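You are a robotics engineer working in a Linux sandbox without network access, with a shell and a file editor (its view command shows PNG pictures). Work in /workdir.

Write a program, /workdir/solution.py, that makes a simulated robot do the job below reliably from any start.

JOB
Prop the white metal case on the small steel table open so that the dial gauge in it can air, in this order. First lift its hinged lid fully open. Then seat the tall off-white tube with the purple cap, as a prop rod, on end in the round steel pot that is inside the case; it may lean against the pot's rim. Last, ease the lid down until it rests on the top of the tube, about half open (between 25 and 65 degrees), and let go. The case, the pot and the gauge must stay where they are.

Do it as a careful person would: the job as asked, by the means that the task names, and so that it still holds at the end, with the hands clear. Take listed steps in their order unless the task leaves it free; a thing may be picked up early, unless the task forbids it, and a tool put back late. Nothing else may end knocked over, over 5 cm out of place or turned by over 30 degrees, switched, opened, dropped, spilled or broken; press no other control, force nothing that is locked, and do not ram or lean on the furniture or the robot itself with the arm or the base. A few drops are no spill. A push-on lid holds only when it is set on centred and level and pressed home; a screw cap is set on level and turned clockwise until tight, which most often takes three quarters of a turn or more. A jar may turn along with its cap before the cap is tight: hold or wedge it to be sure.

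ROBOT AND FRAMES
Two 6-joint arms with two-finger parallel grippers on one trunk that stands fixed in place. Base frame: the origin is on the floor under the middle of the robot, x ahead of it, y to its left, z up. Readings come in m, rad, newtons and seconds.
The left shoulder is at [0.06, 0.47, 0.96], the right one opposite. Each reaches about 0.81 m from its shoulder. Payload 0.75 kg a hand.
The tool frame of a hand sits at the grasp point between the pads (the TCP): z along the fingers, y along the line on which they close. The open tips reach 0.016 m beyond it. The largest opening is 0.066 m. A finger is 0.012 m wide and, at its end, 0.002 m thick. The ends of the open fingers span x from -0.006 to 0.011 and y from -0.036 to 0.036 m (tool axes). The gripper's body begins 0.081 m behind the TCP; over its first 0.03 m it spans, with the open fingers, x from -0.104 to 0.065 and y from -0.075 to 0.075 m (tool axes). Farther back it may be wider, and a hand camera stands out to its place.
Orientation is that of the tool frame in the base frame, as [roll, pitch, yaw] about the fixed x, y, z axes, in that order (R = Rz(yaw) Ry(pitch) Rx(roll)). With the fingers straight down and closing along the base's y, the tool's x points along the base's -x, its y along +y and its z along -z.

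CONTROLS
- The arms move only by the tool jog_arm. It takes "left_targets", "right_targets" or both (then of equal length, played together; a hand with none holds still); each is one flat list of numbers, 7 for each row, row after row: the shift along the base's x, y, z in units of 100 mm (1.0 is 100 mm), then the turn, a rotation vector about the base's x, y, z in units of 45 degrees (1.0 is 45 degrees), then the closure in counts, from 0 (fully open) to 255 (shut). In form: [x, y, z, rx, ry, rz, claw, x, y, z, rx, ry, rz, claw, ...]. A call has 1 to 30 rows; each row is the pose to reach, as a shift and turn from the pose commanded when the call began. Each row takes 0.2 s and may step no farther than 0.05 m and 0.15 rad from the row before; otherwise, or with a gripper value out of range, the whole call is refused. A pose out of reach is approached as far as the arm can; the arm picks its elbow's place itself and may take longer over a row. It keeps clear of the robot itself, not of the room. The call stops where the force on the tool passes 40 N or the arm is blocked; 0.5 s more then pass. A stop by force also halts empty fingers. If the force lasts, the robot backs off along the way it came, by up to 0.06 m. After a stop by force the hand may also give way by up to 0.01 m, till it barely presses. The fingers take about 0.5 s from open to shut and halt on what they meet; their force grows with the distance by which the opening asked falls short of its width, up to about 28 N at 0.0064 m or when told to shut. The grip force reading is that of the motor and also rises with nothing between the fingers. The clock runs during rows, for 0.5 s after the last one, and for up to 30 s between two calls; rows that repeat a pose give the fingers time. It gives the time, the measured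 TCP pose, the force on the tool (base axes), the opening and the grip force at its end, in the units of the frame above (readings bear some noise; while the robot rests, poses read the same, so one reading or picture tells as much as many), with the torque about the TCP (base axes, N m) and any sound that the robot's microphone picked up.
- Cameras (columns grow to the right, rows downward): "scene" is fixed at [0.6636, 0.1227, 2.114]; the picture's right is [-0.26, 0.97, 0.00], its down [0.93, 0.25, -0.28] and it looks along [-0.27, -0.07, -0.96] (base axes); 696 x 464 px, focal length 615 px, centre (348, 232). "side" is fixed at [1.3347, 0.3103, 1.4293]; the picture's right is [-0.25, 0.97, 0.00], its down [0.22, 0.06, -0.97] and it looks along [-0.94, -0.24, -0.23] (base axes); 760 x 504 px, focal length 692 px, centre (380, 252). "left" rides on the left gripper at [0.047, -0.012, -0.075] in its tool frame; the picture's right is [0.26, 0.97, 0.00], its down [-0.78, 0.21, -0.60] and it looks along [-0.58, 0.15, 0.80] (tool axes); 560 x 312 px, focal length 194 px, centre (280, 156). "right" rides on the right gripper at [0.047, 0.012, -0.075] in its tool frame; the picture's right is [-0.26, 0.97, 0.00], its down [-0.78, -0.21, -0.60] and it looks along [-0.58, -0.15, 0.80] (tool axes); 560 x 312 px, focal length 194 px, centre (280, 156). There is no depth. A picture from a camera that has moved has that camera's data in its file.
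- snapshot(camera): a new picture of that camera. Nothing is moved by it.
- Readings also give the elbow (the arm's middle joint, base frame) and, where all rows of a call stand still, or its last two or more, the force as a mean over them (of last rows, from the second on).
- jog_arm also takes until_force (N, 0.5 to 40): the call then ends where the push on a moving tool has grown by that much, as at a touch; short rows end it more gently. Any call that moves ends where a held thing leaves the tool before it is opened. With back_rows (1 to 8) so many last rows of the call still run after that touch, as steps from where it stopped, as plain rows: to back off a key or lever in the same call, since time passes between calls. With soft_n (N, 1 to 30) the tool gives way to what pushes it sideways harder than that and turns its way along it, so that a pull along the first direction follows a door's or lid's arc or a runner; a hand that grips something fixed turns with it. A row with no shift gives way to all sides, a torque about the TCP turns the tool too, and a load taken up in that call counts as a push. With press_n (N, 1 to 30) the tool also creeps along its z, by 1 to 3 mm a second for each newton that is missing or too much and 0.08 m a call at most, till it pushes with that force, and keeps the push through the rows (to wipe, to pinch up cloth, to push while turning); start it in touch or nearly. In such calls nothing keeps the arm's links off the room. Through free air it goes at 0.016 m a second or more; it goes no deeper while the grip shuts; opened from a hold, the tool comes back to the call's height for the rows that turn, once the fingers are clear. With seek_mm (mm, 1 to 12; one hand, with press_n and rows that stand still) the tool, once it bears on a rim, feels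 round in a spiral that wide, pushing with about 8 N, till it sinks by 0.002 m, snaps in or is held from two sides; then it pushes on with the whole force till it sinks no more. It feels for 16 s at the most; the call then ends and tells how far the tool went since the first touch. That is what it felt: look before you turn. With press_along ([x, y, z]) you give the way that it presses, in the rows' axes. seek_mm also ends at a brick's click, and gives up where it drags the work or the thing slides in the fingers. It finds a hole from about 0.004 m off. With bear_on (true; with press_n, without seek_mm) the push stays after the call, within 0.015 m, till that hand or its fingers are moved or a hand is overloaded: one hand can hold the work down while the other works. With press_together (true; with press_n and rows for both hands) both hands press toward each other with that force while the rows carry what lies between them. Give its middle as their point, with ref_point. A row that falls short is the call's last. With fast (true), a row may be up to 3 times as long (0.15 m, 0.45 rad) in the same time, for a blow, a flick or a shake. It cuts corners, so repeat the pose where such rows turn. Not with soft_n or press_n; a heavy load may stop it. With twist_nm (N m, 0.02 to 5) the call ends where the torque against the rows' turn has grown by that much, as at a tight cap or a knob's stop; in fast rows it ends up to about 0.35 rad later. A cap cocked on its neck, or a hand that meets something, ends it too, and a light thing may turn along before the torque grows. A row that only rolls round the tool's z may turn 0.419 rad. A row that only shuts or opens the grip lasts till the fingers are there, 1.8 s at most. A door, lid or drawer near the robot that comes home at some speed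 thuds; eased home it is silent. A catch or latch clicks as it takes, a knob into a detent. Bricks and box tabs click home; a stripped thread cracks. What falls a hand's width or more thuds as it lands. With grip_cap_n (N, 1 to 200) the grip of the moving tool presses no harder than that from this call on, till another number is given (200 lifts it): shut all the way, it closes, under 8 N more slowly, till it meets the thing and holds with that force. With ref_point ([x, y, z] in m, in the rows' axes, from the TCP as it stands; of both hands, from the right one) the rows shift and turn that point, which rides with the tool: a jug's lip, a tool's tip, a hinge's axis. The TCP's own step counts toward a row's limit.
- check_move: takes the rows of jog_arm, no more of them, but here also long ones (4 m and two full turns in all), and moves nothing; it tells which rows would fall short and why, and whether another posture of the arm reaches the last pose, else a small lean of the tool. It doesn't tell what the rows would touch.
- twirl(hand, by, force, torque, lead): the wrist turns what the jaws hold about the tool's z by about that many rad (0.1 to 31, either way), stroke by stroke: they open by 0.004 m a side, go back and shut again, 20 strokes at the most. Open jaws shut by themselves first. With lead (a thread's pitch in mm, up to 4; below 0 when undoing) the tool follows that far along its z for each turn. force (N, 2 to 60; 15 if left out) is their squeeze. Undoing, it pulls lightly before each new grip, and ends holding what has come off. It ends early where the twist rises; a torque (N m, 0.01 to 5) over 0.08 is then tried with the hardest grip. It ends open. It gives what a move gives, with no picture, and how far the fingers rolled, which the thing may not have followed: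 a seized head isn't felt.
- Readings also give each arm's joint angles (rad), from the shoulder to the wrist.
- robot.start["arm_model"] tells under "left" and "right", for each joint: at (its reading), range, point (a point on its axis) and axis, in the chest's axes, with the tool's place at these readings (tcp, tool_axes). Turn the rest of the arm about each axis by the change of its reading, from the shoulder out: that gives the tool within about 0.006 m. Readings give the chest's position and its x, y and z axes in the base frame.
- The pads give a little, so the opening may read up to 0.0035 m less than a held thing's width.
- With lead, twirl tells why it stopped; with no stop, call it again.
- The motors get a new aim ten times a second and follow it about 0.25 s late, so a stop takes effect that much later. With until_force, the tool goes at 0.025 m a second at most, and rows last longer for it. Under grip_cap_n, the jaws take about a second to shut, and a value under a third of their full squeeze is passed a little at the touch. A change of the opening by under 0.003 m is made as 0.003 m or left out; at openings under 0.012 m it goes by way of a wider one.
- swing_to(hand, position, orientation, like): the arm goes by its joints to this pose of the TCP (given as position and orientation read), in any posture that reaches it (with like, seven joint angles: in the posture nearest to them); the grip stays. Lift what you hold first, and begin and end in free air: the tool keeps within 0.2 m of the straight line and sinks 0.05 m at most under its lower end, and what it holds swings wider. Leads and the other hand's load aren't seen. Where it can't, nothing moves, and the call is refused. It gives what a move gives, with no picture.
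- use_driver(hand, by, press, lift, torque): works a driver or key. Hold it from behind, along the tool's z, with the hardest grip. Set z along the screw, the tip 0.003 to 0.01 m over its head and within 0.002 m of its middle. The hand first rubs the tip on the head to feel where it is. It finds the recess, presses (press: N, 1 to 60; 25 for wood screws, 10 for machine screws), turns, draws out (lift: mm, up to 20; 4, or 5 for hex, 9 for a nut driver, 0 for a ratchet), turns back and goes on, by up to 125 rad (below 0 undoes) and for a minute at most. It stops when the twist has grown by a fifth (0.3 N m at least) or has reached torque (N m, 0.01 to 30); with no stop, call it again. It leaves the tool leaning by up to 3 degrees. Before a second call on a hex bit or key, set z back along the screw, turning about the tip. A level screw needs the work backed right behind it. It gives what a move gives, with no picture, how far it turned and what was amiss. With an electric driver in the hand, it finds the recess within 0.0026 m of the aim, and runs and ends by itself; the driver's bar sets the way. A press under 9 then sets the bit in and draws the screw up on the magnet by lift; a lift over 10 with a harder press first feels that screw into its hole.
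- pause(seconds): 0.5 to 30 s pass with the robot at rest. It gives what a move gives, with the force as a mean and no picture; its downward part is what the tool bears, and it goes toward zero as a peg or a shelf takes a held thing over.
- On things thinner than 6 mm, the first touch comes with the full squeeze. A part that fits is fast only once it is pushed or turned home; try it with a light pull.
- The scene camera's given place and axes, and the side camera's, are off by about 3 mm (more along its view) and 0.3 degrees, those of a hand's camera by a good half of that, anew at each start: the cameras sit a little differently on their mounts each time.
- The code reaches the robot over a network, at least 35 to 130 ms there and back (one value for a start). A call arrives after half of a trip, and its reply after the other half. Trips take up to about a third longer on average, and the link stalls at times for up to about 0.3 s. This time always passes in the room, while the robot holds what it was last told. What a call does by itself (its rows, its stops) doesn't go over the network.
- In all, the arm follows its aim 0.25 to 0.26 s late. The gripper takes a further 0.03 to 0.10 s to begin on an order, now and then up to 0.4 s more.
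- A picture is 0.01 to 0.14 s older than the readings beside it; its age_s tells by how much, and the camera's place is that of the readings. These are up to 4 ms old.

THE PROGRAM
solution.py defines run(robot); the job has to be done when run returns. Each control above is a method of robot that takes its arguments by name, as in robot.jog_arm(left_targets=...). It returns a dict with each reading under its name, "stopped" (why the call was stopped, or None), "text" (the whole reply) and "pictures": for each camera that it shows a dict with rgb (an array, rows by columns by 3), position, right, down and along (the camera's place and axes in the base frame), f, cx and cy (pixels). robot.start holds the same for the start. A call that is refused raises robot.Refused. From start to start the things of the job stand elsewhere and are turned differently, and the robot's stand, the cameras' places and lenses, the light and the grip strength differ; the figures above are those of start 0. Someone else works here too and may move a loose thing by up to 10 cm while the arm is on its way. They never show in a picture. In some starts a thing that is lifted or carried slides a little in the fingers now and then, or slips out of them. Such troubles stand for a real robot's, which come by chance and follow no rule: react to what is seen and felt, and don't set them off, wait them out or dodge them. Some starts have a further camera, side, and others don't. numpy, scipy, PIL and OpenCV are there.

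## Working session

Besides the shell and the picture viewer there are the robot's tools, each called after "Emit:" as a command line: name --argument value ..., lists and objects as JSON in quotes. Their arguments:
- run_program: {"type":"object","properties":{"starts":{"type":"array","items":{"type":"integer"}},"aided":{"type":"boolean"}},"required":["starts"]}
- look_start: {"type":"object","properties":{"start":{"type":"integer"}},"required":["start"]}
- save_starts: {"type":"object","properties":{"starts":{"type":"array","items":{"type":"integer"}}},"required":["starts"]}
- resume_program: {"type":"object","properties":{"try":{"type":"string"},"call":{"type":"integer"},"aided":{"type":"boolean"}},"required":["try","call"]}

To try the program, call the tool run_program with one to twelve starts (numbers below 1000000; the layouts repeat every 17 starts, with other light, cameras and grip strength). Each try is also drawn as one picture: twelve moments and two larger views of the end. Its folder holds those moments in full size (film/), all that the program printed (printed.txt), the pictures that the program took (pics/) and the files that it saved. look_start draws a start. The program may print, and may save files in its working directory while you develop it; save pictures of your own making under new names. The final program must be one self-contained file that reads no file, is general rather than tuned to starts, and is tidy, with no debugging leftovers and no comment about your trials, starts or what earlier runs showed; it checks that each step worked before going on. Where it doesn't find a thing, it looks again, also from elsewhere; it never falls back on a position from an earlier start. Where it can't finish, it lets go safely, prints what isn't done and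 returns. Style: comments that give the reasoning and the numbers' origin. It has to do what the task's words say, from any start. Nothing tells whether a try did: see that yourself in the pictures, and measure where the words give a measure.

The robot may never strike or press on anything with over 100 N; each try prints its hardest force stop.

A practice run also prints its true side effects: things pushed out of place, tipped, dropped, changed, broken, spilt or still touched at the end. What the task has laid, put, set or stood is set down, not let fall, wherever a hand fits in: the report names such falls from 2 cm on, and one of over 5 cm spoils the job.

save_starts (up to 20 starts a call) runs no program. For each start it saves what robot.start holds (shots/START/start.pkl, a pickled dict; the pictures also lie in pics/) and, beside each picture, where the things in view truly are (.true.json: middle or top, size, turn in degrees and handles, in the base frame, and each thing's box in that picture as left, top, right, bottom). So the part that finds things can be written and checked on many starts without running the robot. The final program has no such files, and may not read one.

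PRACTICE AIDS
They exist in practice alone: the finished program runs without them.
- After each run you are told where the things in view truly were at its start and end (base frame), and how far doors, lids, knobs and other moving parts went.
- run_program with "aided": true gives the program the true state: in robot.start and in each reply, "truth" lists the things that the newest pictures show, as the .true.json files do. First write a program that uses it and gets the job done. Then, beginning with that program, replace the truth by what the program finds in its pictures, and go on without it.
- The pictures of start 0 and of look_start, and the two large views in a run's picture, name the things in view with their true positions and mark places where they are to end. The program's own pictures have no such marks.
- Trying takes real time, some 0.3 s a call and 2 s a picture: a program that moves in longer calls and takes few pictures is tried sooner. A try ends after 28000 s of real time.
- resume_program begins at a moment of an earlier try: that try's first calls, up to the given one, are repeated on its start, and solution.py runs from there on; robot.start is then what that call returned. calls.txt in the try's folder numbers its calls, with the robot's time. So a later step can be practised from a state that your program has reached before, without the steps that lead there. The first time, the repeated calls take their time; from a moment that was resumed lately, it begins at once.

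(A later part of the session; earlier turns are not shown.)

```bash
cd /workdir; ls; ls dev runs; cat dev/base.py; cat dev/lib.py; cat dev/lib2.py
```

```text
dev
pics
runs
shots
solution.py
start0
dev:
base.py
e1.py
e2.py
e3.py
e4.py
e5.py
e6.py
jt.py
lib.py
lib2.py
m1.png
m2.png
m3.png
mont.py
pr.sh
t1.py
t2.py

runs:
002_start1
003_start11
004_start11
005_start11
006_start11
007_start11
008_start12
009_start10
009_start12
009_start16
009_start29
009_start33
009_start46
import numpy as np, cv2, pickle
from scipy.spatial.transform import Rotation as Rot
def rv(v): return Rot.from_rotvec(np.asarray(v,float)).as_matrix()
def logr(R): return Rot.from_matrix(R).as_rotvec()
def Rx(a): return rv([a,0,0])
def Ry(a): return rv([0,a,0])
def Rz(a): return rv([0,0,a])
def unit(v): v=np.asarray(v,float); return v/np.linalg.norm(v)
D=np.pi/180
class Kin:
    def __init__(s,start,side):
        m=start['arm_model'][side]; s.m=m
        P=np.array(m['point'])+np.array(start['chest position']); tcp=np.array(m['tcp'])+np.array(start['chest position'])
        s.S=P[1]; up=P[3]-P[1]; fo=P[5]-P[3]
        s.L1,s.L2,s.L3=np.linalg.norm(up),np.linalg.norm(fo),np.linalg.norm(tcp-P[5])
        e1=np.arctan2(up[2],up[0]); e2=np.arctan2(fo[2],fo[0])
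        s.o1=m['at'][1]+e1; s.o3=m['at'][3]-(e1-e2)
        s.sg=np.sign(m['axis'][0][2]); s.rng=np.array(m['range'])
    def fk(s,q):
        yaw=s.sg*q[0]; e1=s.o1-q[1]; e2=e1-(q[3]-s.o3)
        A=Rz(yaw); E=s.S+A@Ry(-e1)@[s.L1,0,0]; F=A@Ry(-e2); W=E+F@[s.L2,0,0]
        R=F@Rx(s.sg*q[4])@Ry(q[5])@Rx(s.sg*q[6])@Ry(np.pi/2)
        return W+s.L3*R[:,2],R,E,W
    def ik(s,p,R):
        W=p-s.L3*R[:,2]-s.S; d=np.linalg.norm(W)
        if d>=s.L1+s.L2: return [],d
        yaw=np.arctan2(W[1],W[0]); el=np.arctan2(W[2],np.hypot(W[0],W[1]))
        e1=el+np.arccos((s.L1**2+d*d-s.L2**2)/(2*s.L1*d)); e2=el-np.arccos((s.L2**2+d*d-s.L1**2)/(2*s.L2*d))
        M=(Rz(yaw)@Ry(-e2)).T@R@Ry(-np.pi/2)
        out=[]
        for sb in (1,-1):
            b=sb*np.arccos(np.clip(M[0,0],-1,1)); a=np.arctan2(sb*M[1,0],-sb*M[2,0]); c=np.arctan2(sb*M[0,1],sb*M[0,2])
            out.append(np.array([s.sg*yaw,s.o1-e1,0,e1-e2+s.o3,s.sg*a,b,s.sg*c]))
        return out,d
np.set_printoptions(precision=4,suppress=True,linewidth=170)
LOG=[]; MOVES=[]
class Arm:
    def __init__(s,robot,side):
        s.robot=robot; s.side=side; s.k=Kin(robot.start,side); s.read(robot.start); s.cp=s.p.copy(); s.cR=s.R.copy(); s.claw=0
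    def read(s,r):
        s.r=r; n=s.side
        s.p=np.array(r[n+'_position']); s.R=Rot.from_euler('xyz',r[n+'_orientation']).as_matrix()
        s.F=np.array(r[n+'_force']); s.T=np.array(r[n+'_wrist_torque']); s.gap=r[n+'_finger_gap']; s.q=np.array(r[n+'_joint angles']); s.gf=r[n+'_gripper_force']
    def show(s,tag=''):
        print(tag,s.side,'p',s.p.round(3),'dp',((s.p-s.cp)*1000).round(1),'dR',(logr(s.R@s.cR.T)/D).round(1),'F',s.F,'gap',s.gap,s.gf,'q',s.q.round(2))
    def path(s,poses,claw=None,**kw):
        if claw is not None: s.claw=claw
        for i in range(0,len(poses),30):
            rows=[]
            for p,R in poses[i:i+30]:
                rows+=list((p-s.cp)*10)+list(logr(R@s.cR.T)/(np.pi/4))+[s.claw]
            r=s.robot.jog_arm(**{s.side+'_targets':[float(x) for x in rows]},**kw); s.read(r)
            s.cp,s.cR=poses[i:i+30][-1]
            MOVES.append((s.side,s.cp,s.cR,r)); pickle.dump(MOVES,open('moves.pkl','wb'))
            extra=[l for l in r['text'].split('\n') if not l.startswith(('left_','right_','chest','time')) and 'allow a turn' not in l and 'stops so far' not in l]
            if extra: print('  TEXT',extra)
            if r['stopped'] or 'out of reach' in r['text']:
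                print('STOP',r['stopped']); s.cp,s.cR=s.p.copy(),s.R.copy(); break
        return r
    def move(s,p,R=None,claw=None,step=0.03,turn=0.12,hold=0,**kw):
        R=s.cR if R is None else R; p=np.array(p,float)
        w=logr(R@s.cR.T); n=int(max(1,np.ceil(np.linalg.norm(p-s.cp)/step),np.ceil(np.linalg.norm(w)/turn)))
        return s.path([(s.cp+(p-s.cp)*k/n,rv(w*k/n)@s.cR) for k in range(1,n+1)]+[(p,R)]*hold,claw,**kw)
    def best(s,p,R,ref=None):
        qs,d=s.k.ik(np.array(p,float),R); ref=s.q if ref is None else ref
        qs=[q for q in qs if np.all(q>=s.k.rng[:,0]-1e-9) and np.all(q<=s.k.rng[:,1]+1e-9)]
        if not qs: print('NO IK',p,d); return None
        return min(qs,key=lambda q:np.abs(q-ref).sum())
    def jmove(s,p,R,claw=None,hold=0,q=None):
        q0=s.best(s.cp,s.cR); q0=s.q if q0 is None else q0
        q1=s.best(p,R) if q is None else q
        n=2
        while True:
            P=[s.k.fk(q0+(q1-q0)*k/n)[:2] for k in range(n+1)]
            if max(np.linalg.norm(a[0]-b[0]) for a,b in zip(P,P[1:]))<0.035 and max(np.linalg.norm(logr(a[1]@b[1].T)) for a,b in zip(P,P[1:]))<0.13 and np.abs(q1-q0).max()/n<0.15: break
            n+=1
        return s.path(P[1:]+[P[-1]]*hold,claw)
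    def swing(s,p,R,like=None):
        kw={} if like is None else {'like':[float(x) for x in like]}
        r=s.robot.swing_to(hand=s.side,position=[float(x) for x in p],orientation=[float(x) for x in Rot.from_matrix(R).as_euler('xyz')],**kw)
        s.read(r); s.cp,s.cR=np.array(p,float),R; return r
def Rh(g,d,flip=False):
    z=np.array([np.sin(d),np.cos(d)*np.sin(g),-np.cos(d)*np.cos(g)]); y=np.array([0,np.cos(g),np.sin(g)])*(-1 if flip else 1)
    return np.c_[np.cross(y,z),y,z]
def Rs(yaw,pitch,up=True):
    z=np.array([np.cos(yaw)*np.cos(pitch),np.sin(yaw)*np.cos(pitch),-np.sin(pitch)]); y=np.array([-np.sin(yaw),np.cos(yaw),0])*(-1 if up else 1)
    return np.c_[np.cross(y,z),y,z]
def truth(r,name):
    t=r.get('truth'); t=t['things'] if isinstance(t,dict) else t
    for x in t or []:
        if x['name']==name: return x
def snap(robot,cam,tag=None):
    r=robot.snapshot(camera=cam); LOG.append((tag,cam,r)); pickle.dump(LOG,open('log.pkl','wb')); return r

def tr(r):
    out=[]
    for x in r['truth']:
        if 'bush' in x['name'] or 'centre' not in x or 'indic' in x['name']: continue
        out.append(x['name'].split()[-1]+' '+str(x['centre'])+(' now %s'%x['now'] if 'now' in x else ' tilt %s'%x.get('tilt')))
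    print('   TRUE',' | '.join(out))
CENTRE=np.array([0,-19,0,-7,2,-1,0])/1000; BAND=np.array([2,16,0,6,2,4,3])/1000
class Arm2(Arm):
    def __init__(s,robot,side):
        super().__init__(robot,side); s.aim=s.q.copy(); s.dir=np.zeros(7); s.bias=CENTRE.copy()
    def joints(s,qs,claw=None,**kw):
        poses=[]
        for q in qs:
            d=q-s.aim; s.dir=np.where(np.abs(d)>0.002,np.sign(d),s.dir); s.aim=np.where(np.abs(d)>0.002,q,s.aim)
            p,R=s.k.fk(q+s.bias+s.dir*BAND)[:2]
            a,A=poses[-1] if poses else (s.cp,s.cR); w=logr(R@A.T)
            n=int(max(1,np.ceil(np.linalg.norm(p-a)/0.045),np.ceil(np.linalg.norm(w)/0.14)))
            poses+=[(a+(p-a)*k/n,rv(w*k/n)@A) for k in range(1,n+1)]
        r=s.path(poses,claw,**kw); s.goal=qs[-1]; return r
    def line(s,p,R,step=0.02,**kw):
        p0,R0=s.k.fk(s.aim)[:2]; w=logr(R@R0.T); n=int(max(1,np.ceil(np.linalg.norm(p-p0)/step),np.ceil(np.linalg.norm(w)/0.1)))
        qs=[]; q=s.aim
        for k in range(1,n+1): q=s.best(p0+(p-p0)*k/n,rv(w*k/n)@R0,q); qs.append(q)
        return s.joints(qs,**kw)
    def free(s,p,R,ref=None,**kw):
        q=s.best(p,R,ref); n=int(np.ceil(np.abs(q-s.aim).max()/0.07))+1
        return s.joints([s.aim+(q-s.aim)*k/n for k in range(1,n+1)],**kw)
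    def learn(s,g=0.7):
        s.bias+=g*(s.goal-s.q)
    def grip(s,c,**kw): s.path([(s.cp,s.cR)]*3,c,**kw)
    def sh(s,tag):
        print(tag,s.side[0],'err',((s.p-s.k.fk(s.goal)[0])*1000).round(),'dq',((s.q-s.goal)*1000).round(),'bias',(s.bias*1000).round(),'F',s.F,'gap',s.gap)
```

```bash
cd /workdir; cat dev/mont.py dev/pr.sh; cat dev/e5.py; ls shots/0 shots/0/pics; cat shots/0/pics/000_scene.true.json | head -c 3000
```

```text
import sys,cv2,numpy as np
def mont(files,out,cols=3,scale=1.0,labels=None):
    ims=[cv2.imread(f) if isinstance(f,str) else f for f in files]
    h=max(i.shape[0] for i in ims); w=max(i.shape[1] for i in ims)
    rows=(len(ims)+cols-1)//cols
    M=np.zeros((rows*h,cols*w,3),np.uint8)
    for k,i in enumerate(ims):
        i=i.copy()
        lab=labels[k] if labels else (files[k][-28:] if isinstance(files[k],str) else str(k))
        cv2.putText(i,lab,(5,15),cv2.FONT_HERSHEY_SIMPLEX,0.5,(0,255,255),1)
        M[(k//cols)*h:(k//cols)*h+i.shape[0],(k%cols)*w:(k%cols)*w+i.shape[1]]=i
    if scale!=1: M=cv2.resize(M,None,fx=scale,fy=scale,interpolation=cv2.INTER_AREA if scale<1 else cv2.INTER_CUBIC)
    cv2.imwrite(out,M)
if __name__=='__main__':
    mont(sys.argv[4:],sys.argv[1],int(sys.argv[2]),float(sys.argv[3]))
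d=${1:-$(ls -d runs/* | tail -1)}; cat $d/printed.txt | sed 's/\. / /g; s/\.\]/]/g; s/  */ /g; s/cartridge/tube/; s/, / /g; s/bias [^F]*F/F/' | cut -c1-170
def run(robot):
    L=Arm2(robot,'left'); R=Arm2(robot,'right')
    lid=truth(robot.start,'gauge case lid'); h=np.array(lid['handles'][0])+[-0.01,0,0]; piv=np.array(lid['pivot']); piv[0]=h[0]
    tube=np.array(truth(robot.start,'grease cartridge')['centre'])
    G=Rh(38*D,25*D); c=np.array(lid['centre'])
    R.free(h-0.10*G[:,2]+[0,0,0.02],G); R.sh('pre'); snap(robot,'right')
    R.line(h-0.04*G[:,2],G); R.sh('pre'); R.learn(); snap(robot,'right')
    R.line(h+0.004*G[:,2],G,claw=60,step=0.01); R.sh('at'); snap(robot,'right')
    R.grip(255); tr(snap(robot,'right')); R.sh('shut')
    h0=R.p.copy(); piv=piv+(h0-h)-0.004*G[:,2]; G=R.R.copy(); R.aim=R.q.copy()
    def arc(a,b,stp=5):
        T=np.linspace(a,b,int(np.ceil(abs(b-a)/stp))+1)
        for t0,t1 in zip(T,T[1:]):
            R.joints([R.best(piv+Rx(t*D)@(h0-piv),Rx(t*D*0.65)@G,R.aim) for t in np.linspace(t0,t1,4)[1:]])
            if t1==b: R.sh('  a %.1f'%t1)
            R.learn(0.6)
        tr(snap(robot,'scene'))
    arc(0,10,2.5); arc(10,30)
    arc(30,55)
    arc(55,80); arc(80,100); arc(100,104)
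    snap(robot,'side')
    T=Rs(-70*D,20*D,True); g=tube+[0,0,0.055]
    L.free(g-0.10*T[:,2]+[0,0,0.12],T,ref=np.array([0,0,0,1.5,1.2,0.8,1.8])); L.sh('pre'); snap(robot,'left')
    L.line(g-0.08*T[:,2]+[0,0,0.02],T); L.learn(); snap(robot,'left')
    L.line(g-0.045*T[:,2],T); L.learn(); snap(robot,'left')
    L.line(g+0.005*T[:,2],T,step=0.01); L.sh('at'); tr(snap(robot,'left'))
    L.grip(255); L.sh('shut'); tr(snap(robot,'left'))
    L.line(g+[0,0,0.15],T); L.sh('up'); L.learn(); r=snap(robot,'left'); tr(r)
    r=snap(robot,'scene'); pot=np.array(truth(r,'oil pot').get('top',truth(r,'oil pot').get('centre'))); pot[2]=0.932
    T=Rs(-80*D,20*D,True)
    L.line(pot+[0,0.004,0.30],T); L.sh('over'); L.learn(); r=snap(robot,'left'); tr(r)
    L.line(pot+[0,0.004,0.25],T); L.learn(); r=snap(robot,'left'); tr(r)
    t=truth(r,'grease cartridge'); e=np.array(t['centre'])-pot-[0,0.004,0]; e[2]=0; pot-=e
    for z in (0.25,0.21,0.18,0.17,0.165,0.16,0.155,0.15):
        L.line(pot+[0,0.004,z],T,step=0.01); L.sh('z %.3f'%z)
        if z in(0.21,0.17,0.15): tr(snap(robot,'left'))
    L.grip(0); tr(snap(robot,'left'))
    L.line(L.p-0.06*T[:,2]+[0,0,0.02],T,step=0.01); tr(snap(robot,'left'))
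    L.line(L.p-0.08*T[:,2]+[0,0,0.04],T); tr(snap(robot,'left'))
    a=104
    for b in (80,65,60,55,50,45):
        arc(a,b); a=b; snap(robot,'left')
    R.grip(120); robot.pause(seconds=3); tr(snap(robot,'left'))
    R.line(R.p-0.06*R.R[:,2],R.R); robot.pause(seconds=20); tr(snap(robot,'scene')); snap(robot,'side'); snap(robot,'left'); snap(robot,'right'); print('.\n'*400)
shots/0:
pics
start.pkl

shots/0/pics:
000_left.json
000_left.png
000_left.true.json
000_right.json
000_right.png
000_right.true.json
000_scene.json
000_scene.png
000_scene.true.json
000_side.json
000_side.png
000_side.true.json
{"time_s": 0.0, "things": [{"name": "gauge case lid", "centre": [0.542, 0.001, 1.063], "handles": [[0.542, 0.045, 1.115]], "moves": "turns", "axis": [1.0, 0.0, 0.0], "pivot": [0.542, -0.08, 1.077], "now": -0.0, "shut_open": [0.0, 100.0], "box": [225, 225, 363, 418]}, {"name": "grease cartridge", "centre": [0.61, 0.185, 1.025], "size": [0.052, 0.052, 0.21], "yaw": 156.0, "tilt": 0, "foot_top_z": [0.92, 1.13], "box": [373, 366, 413, 403]}]}
```

View /workdir/start0/pics/000_scene.png

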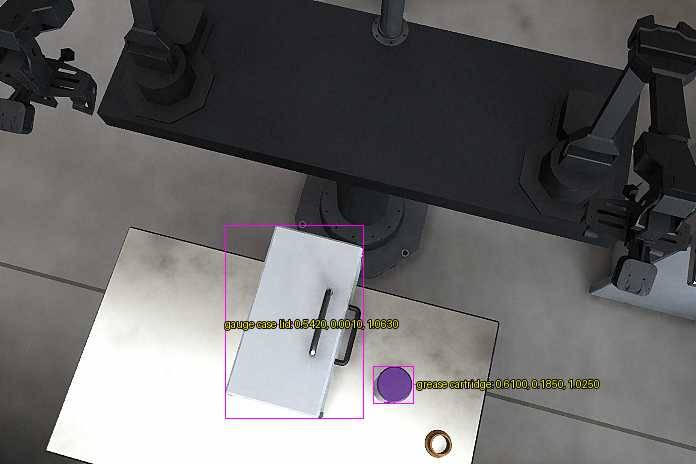

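```bash
cd /workdir; python dev/mont.py dev/m1.png 4 0.7 $(for i in $(seq 0 15); do echo shots/$i/pics/000_scene.png; done); python dev/mont.py dev/m2.png 4 0.65 $(for i in $(seq 0 15); do echo shots/$i/pics/000_side.png; done); ls runs/007_start11 runs/007_start11/pics | head -80
```

```text
runs/007_start11:
calls.txt
film
film.png
log.pkl
moves.pkl
pics
printed.txt
solution.py

runs/007_start11/pics:
000_left.json
000_left.png
000_right.json
000_right.png
000_scene.json
000_scene.png
000_side.json
000_side.png
002_right.json
002_right.png
005_right.json
005_right.png
007_right.json
007_right.png
009_right.json
009_right.png
015_scene.json
015_scene.png
020_scene.json
020_scene.png
027_scene.json
027_scene.png
034_scene.json
034_scene.png
039_scene.json
039_scene.png
041_scene.json
041_scene.png
042_side.json
042_side.png
045_left.json
045_left.png
047_left.json
047_left.png
049_left.json
049_left.png
051_left.json
051_left.png
054_left.json
054_left.png
056_left.json
056_left.png
057_scene.json
057_scene.png
059_left.json
059_left.png
061_left.json
061_left.png
065_left.json
065_left.png
068_left.json
068_left.png
074_left.json
074_left.png
076_left.json
076_left.png
079_left.json
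079_left.png
081_left.json
081_left.png
088_scene.json
088_scene.png
089_left.json
089_left.png
093_scene.json
093_scene.png
094_left.json
094_left.png
096_scene.json
```

View /workdir/dev/m1.png

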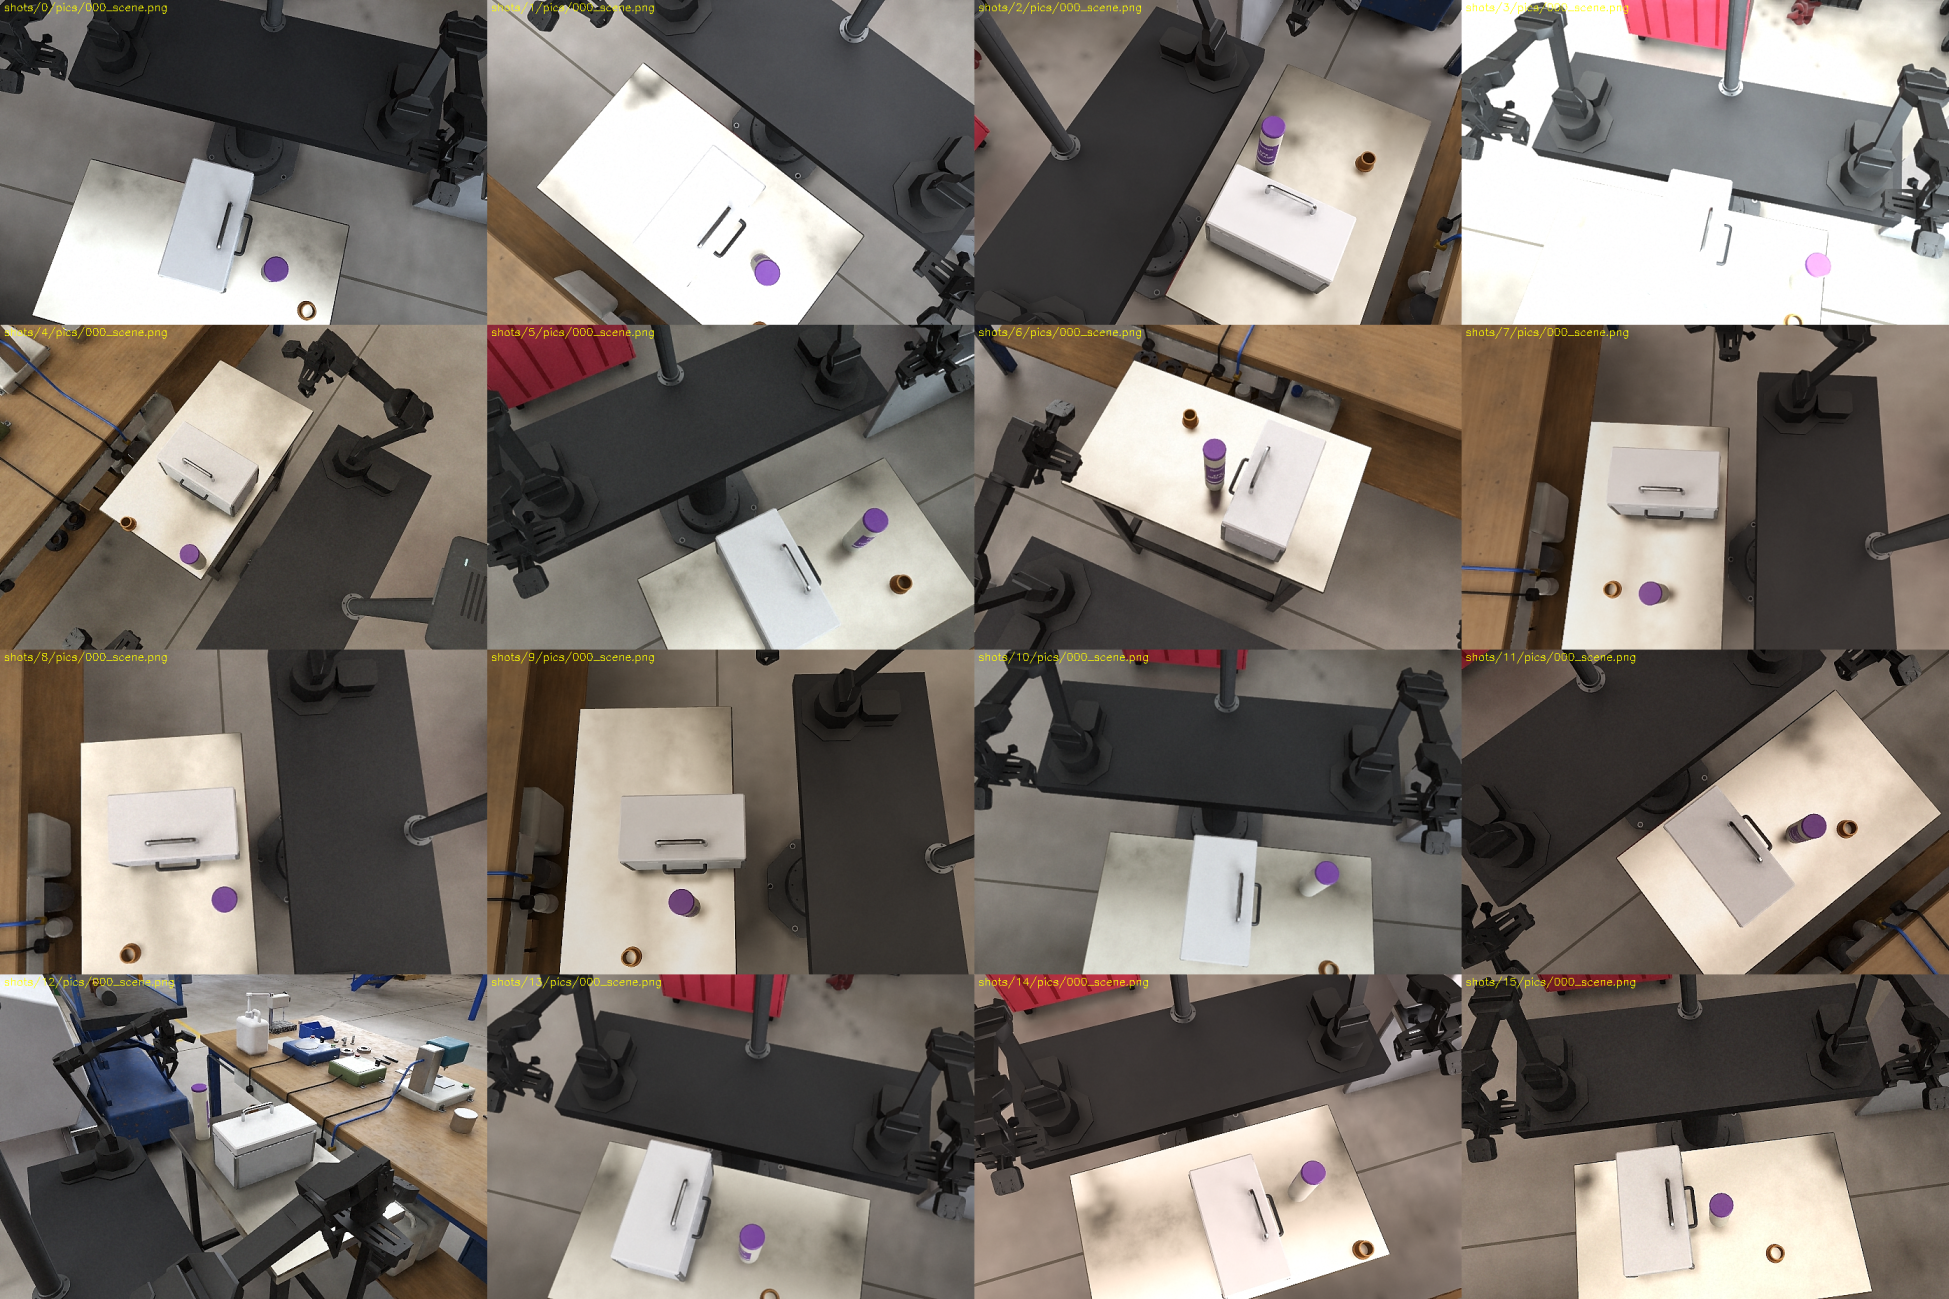

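View /workdir/dev/m2.png

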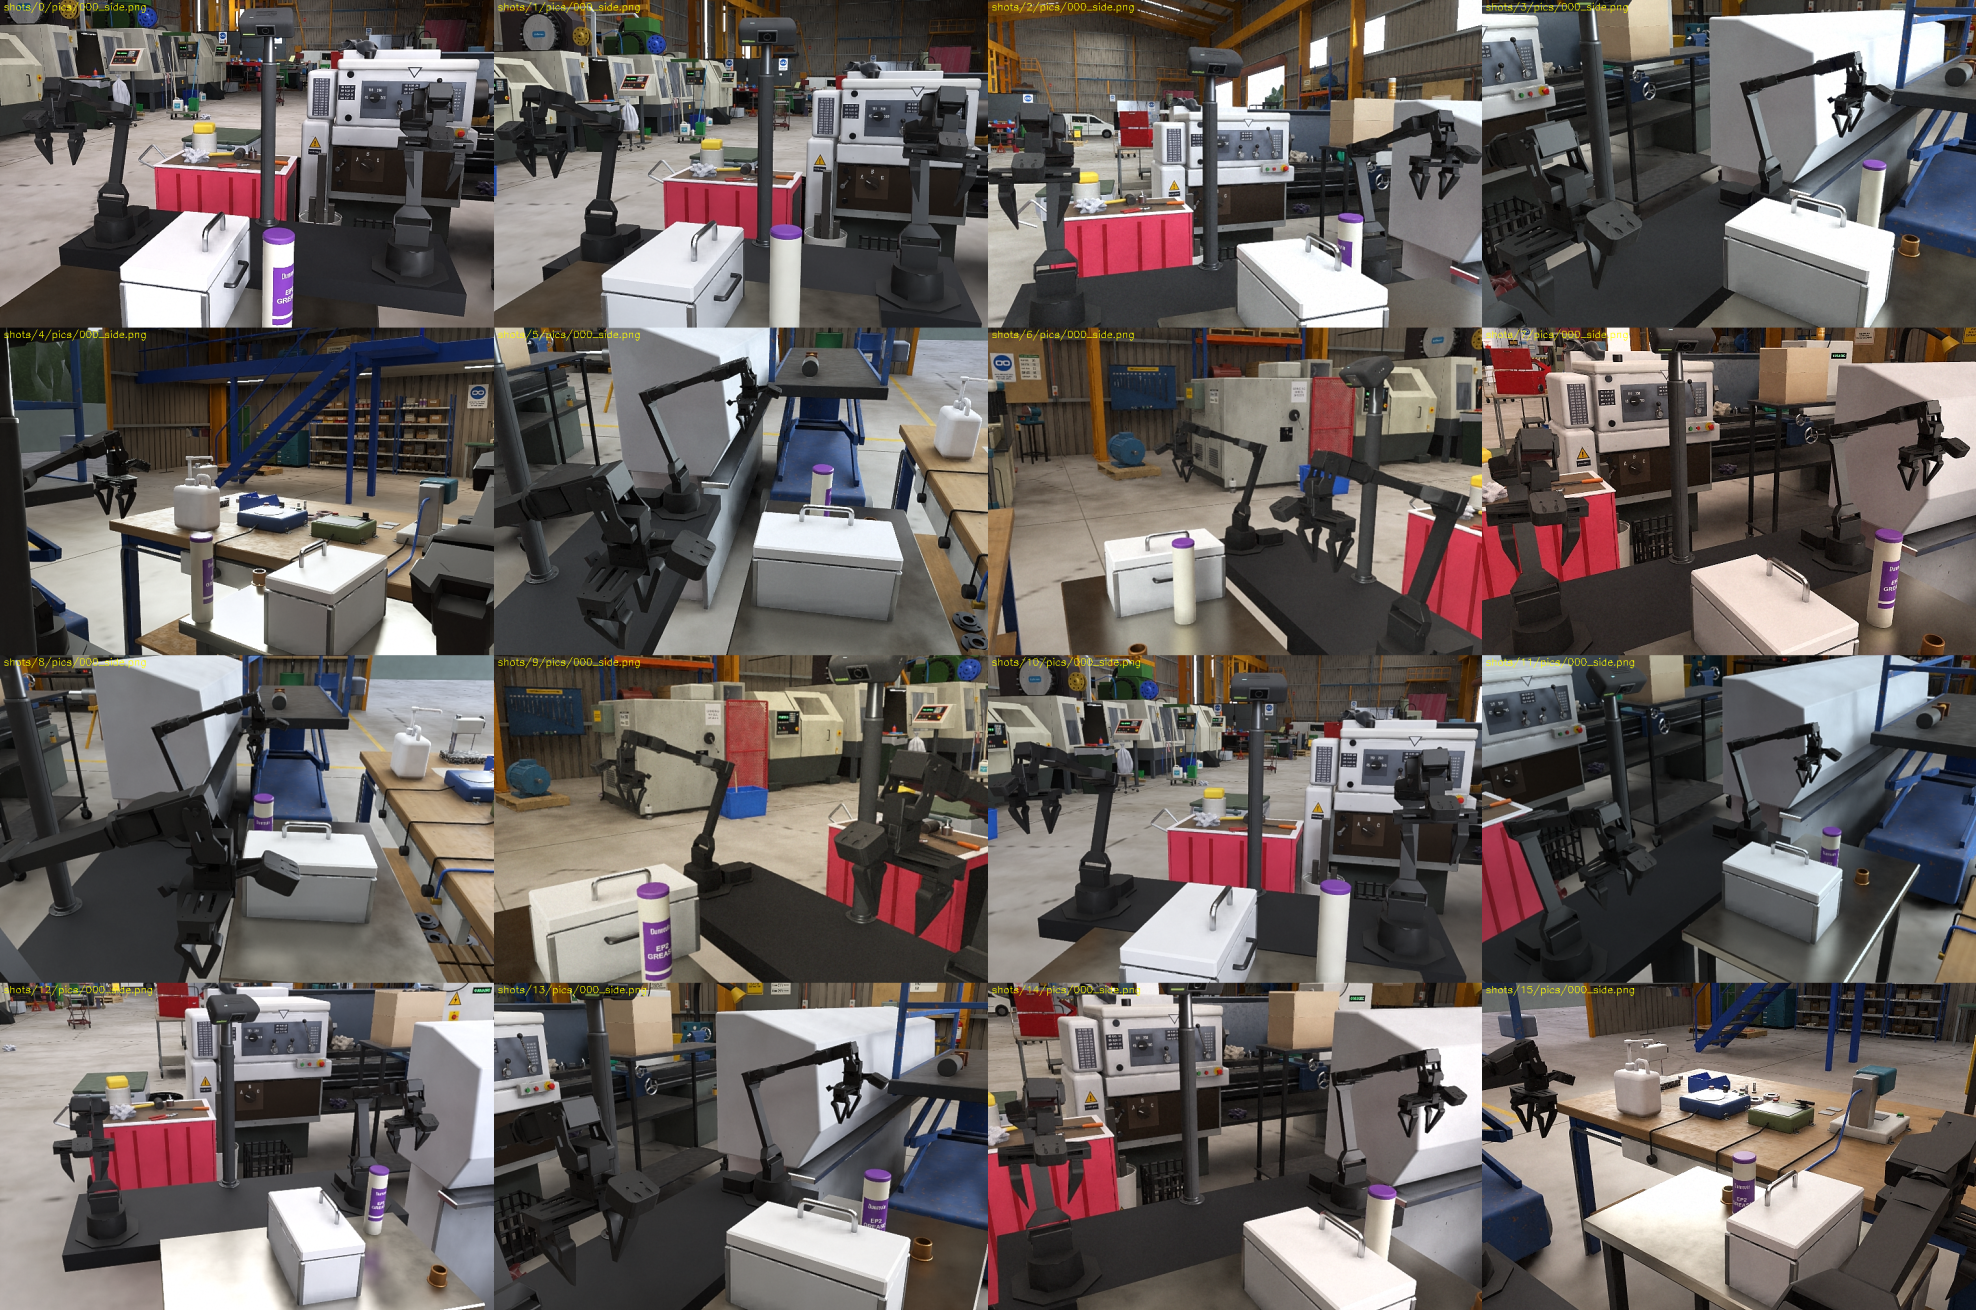

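```bash
cd /workdir; P=runs/007_start11/pics; python dev/mont.py dev/m1.png 3 1.1 $P/000_right.png $P/002_right.png $P/005_right.png $P/007_right.png $P/009_right.png $P/000_left.png $P/045_left.png $P/047_left.png $P/049_left.png $P/051_left.png $P/056_left.png $P/059_left.png $P/061_left.png $P/068_left.png $P/076_left.png $P/079_left.png $P/081_left.png $P/094_left.png; python - <<'E'
import pickle
L=pickle.load(open('/workdir/runs/007_start11/log.pkl','rb'))
for t,c,r in L[:3]: print(c, r['pictures'].keys(), {k:v for k,v in r['pictures'][c].items() if k!='rgb'})
print(L[12][2]['truth'])
E
```

```text
right dict_keys(['right']) {'position': array([ 0.333 , -0.0451,  1.2517]), 'right': array([0.2326, 0.6947, 0.6807]), 'down': array([ 0.4437, -0.6986,  0.5613]), 'along': array([ 0.8654,  0.1715, -0.4708]), 'f': 193.9, 'cx': 280.0, 'cy': 156.0, 'age_s': 0.039}
right dict_keys(['right']) {'position': array([ 0.356 , -0.0116,  1.1899]), 'right': array([0.2326, 0.6908, 0.6846]), 'down': array([ 0.4413, -0.7022,  0.5587]), 'along': array([ 0.8667,  0.1722, -0.4681]), 'f': 193.9, 'cx': 280.0, 'cy': 156.0, 'age_s': 0.02}
right dict_keys(['right']) {'position': array([0.3754, 0.0139, 1.1553]), 'right': array([0.2341, 0.6968, 0.6779]), 'down': array([ 0.4477, -0.6962,  0.561 ]), 'along': array([ 0.863 ,  0.1722, -0.475 ]), 'f': 193.9, 'cx': 280.0, 'cy': 156.0, 'age_s': 0.053}
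[{'name': 'gauge case lid', 'centre': [0.46, -0.121, 1.158], 'handles': [[0.46, -0.175, 1.201]], 'moves': 'turns', 'axis': [1.0, 0.01, 0.0], 'pivot': [0.46, -0.133, 1.077], 'now': 91.7, 'shut_open': [0.0, 100.0]}, {'name': 'grease cartridge', 'centre': [0.526, 0.171, 1.025], 'size': [0.052, 0.052, 0.21], 'yaw': 19.0, 'tilt': 0, 'foot_top_z': [0.92, 1.13]}, {'name': 'oil pot', 'top': [0.389, -0.033, 0.932], 'size': [0.055, 0.055], 'yaw': 90.0}, {'name': 'bronze bush', 'centre': [0.6, 0.285, 0.94], 'size': [0.04, 0.04, 0.04], 'yaw': 90.0, 'tilt': 0, 'foot_top_z': [0.92, 0.96]}, {'name': 'gauge case', 'centre': [0.459, -0.041, 0.982], 'size': [0.3, 0.185, 0.125], 'yaw': -180.0, 'tilt': 0, 'foot_top_z': [0.92, 1.045]}, {'name': 'oil pot', 'centre': [0.389, -0.033, 0.966], 'size': [0.098, 0.093, 0.08], 'yaw': 90.0, 'tilt': 0, 'foot_top_z': [0.926, 1.006]}, {'name': 'dial indicator', 'centre': [0.542, -0.052, 0.936], 'size': [0.054, 0.105, 0.02], 'yaw': 90.0, 'tilt': 0, 'foot_top_z': [0.926, 0.946]}]
```

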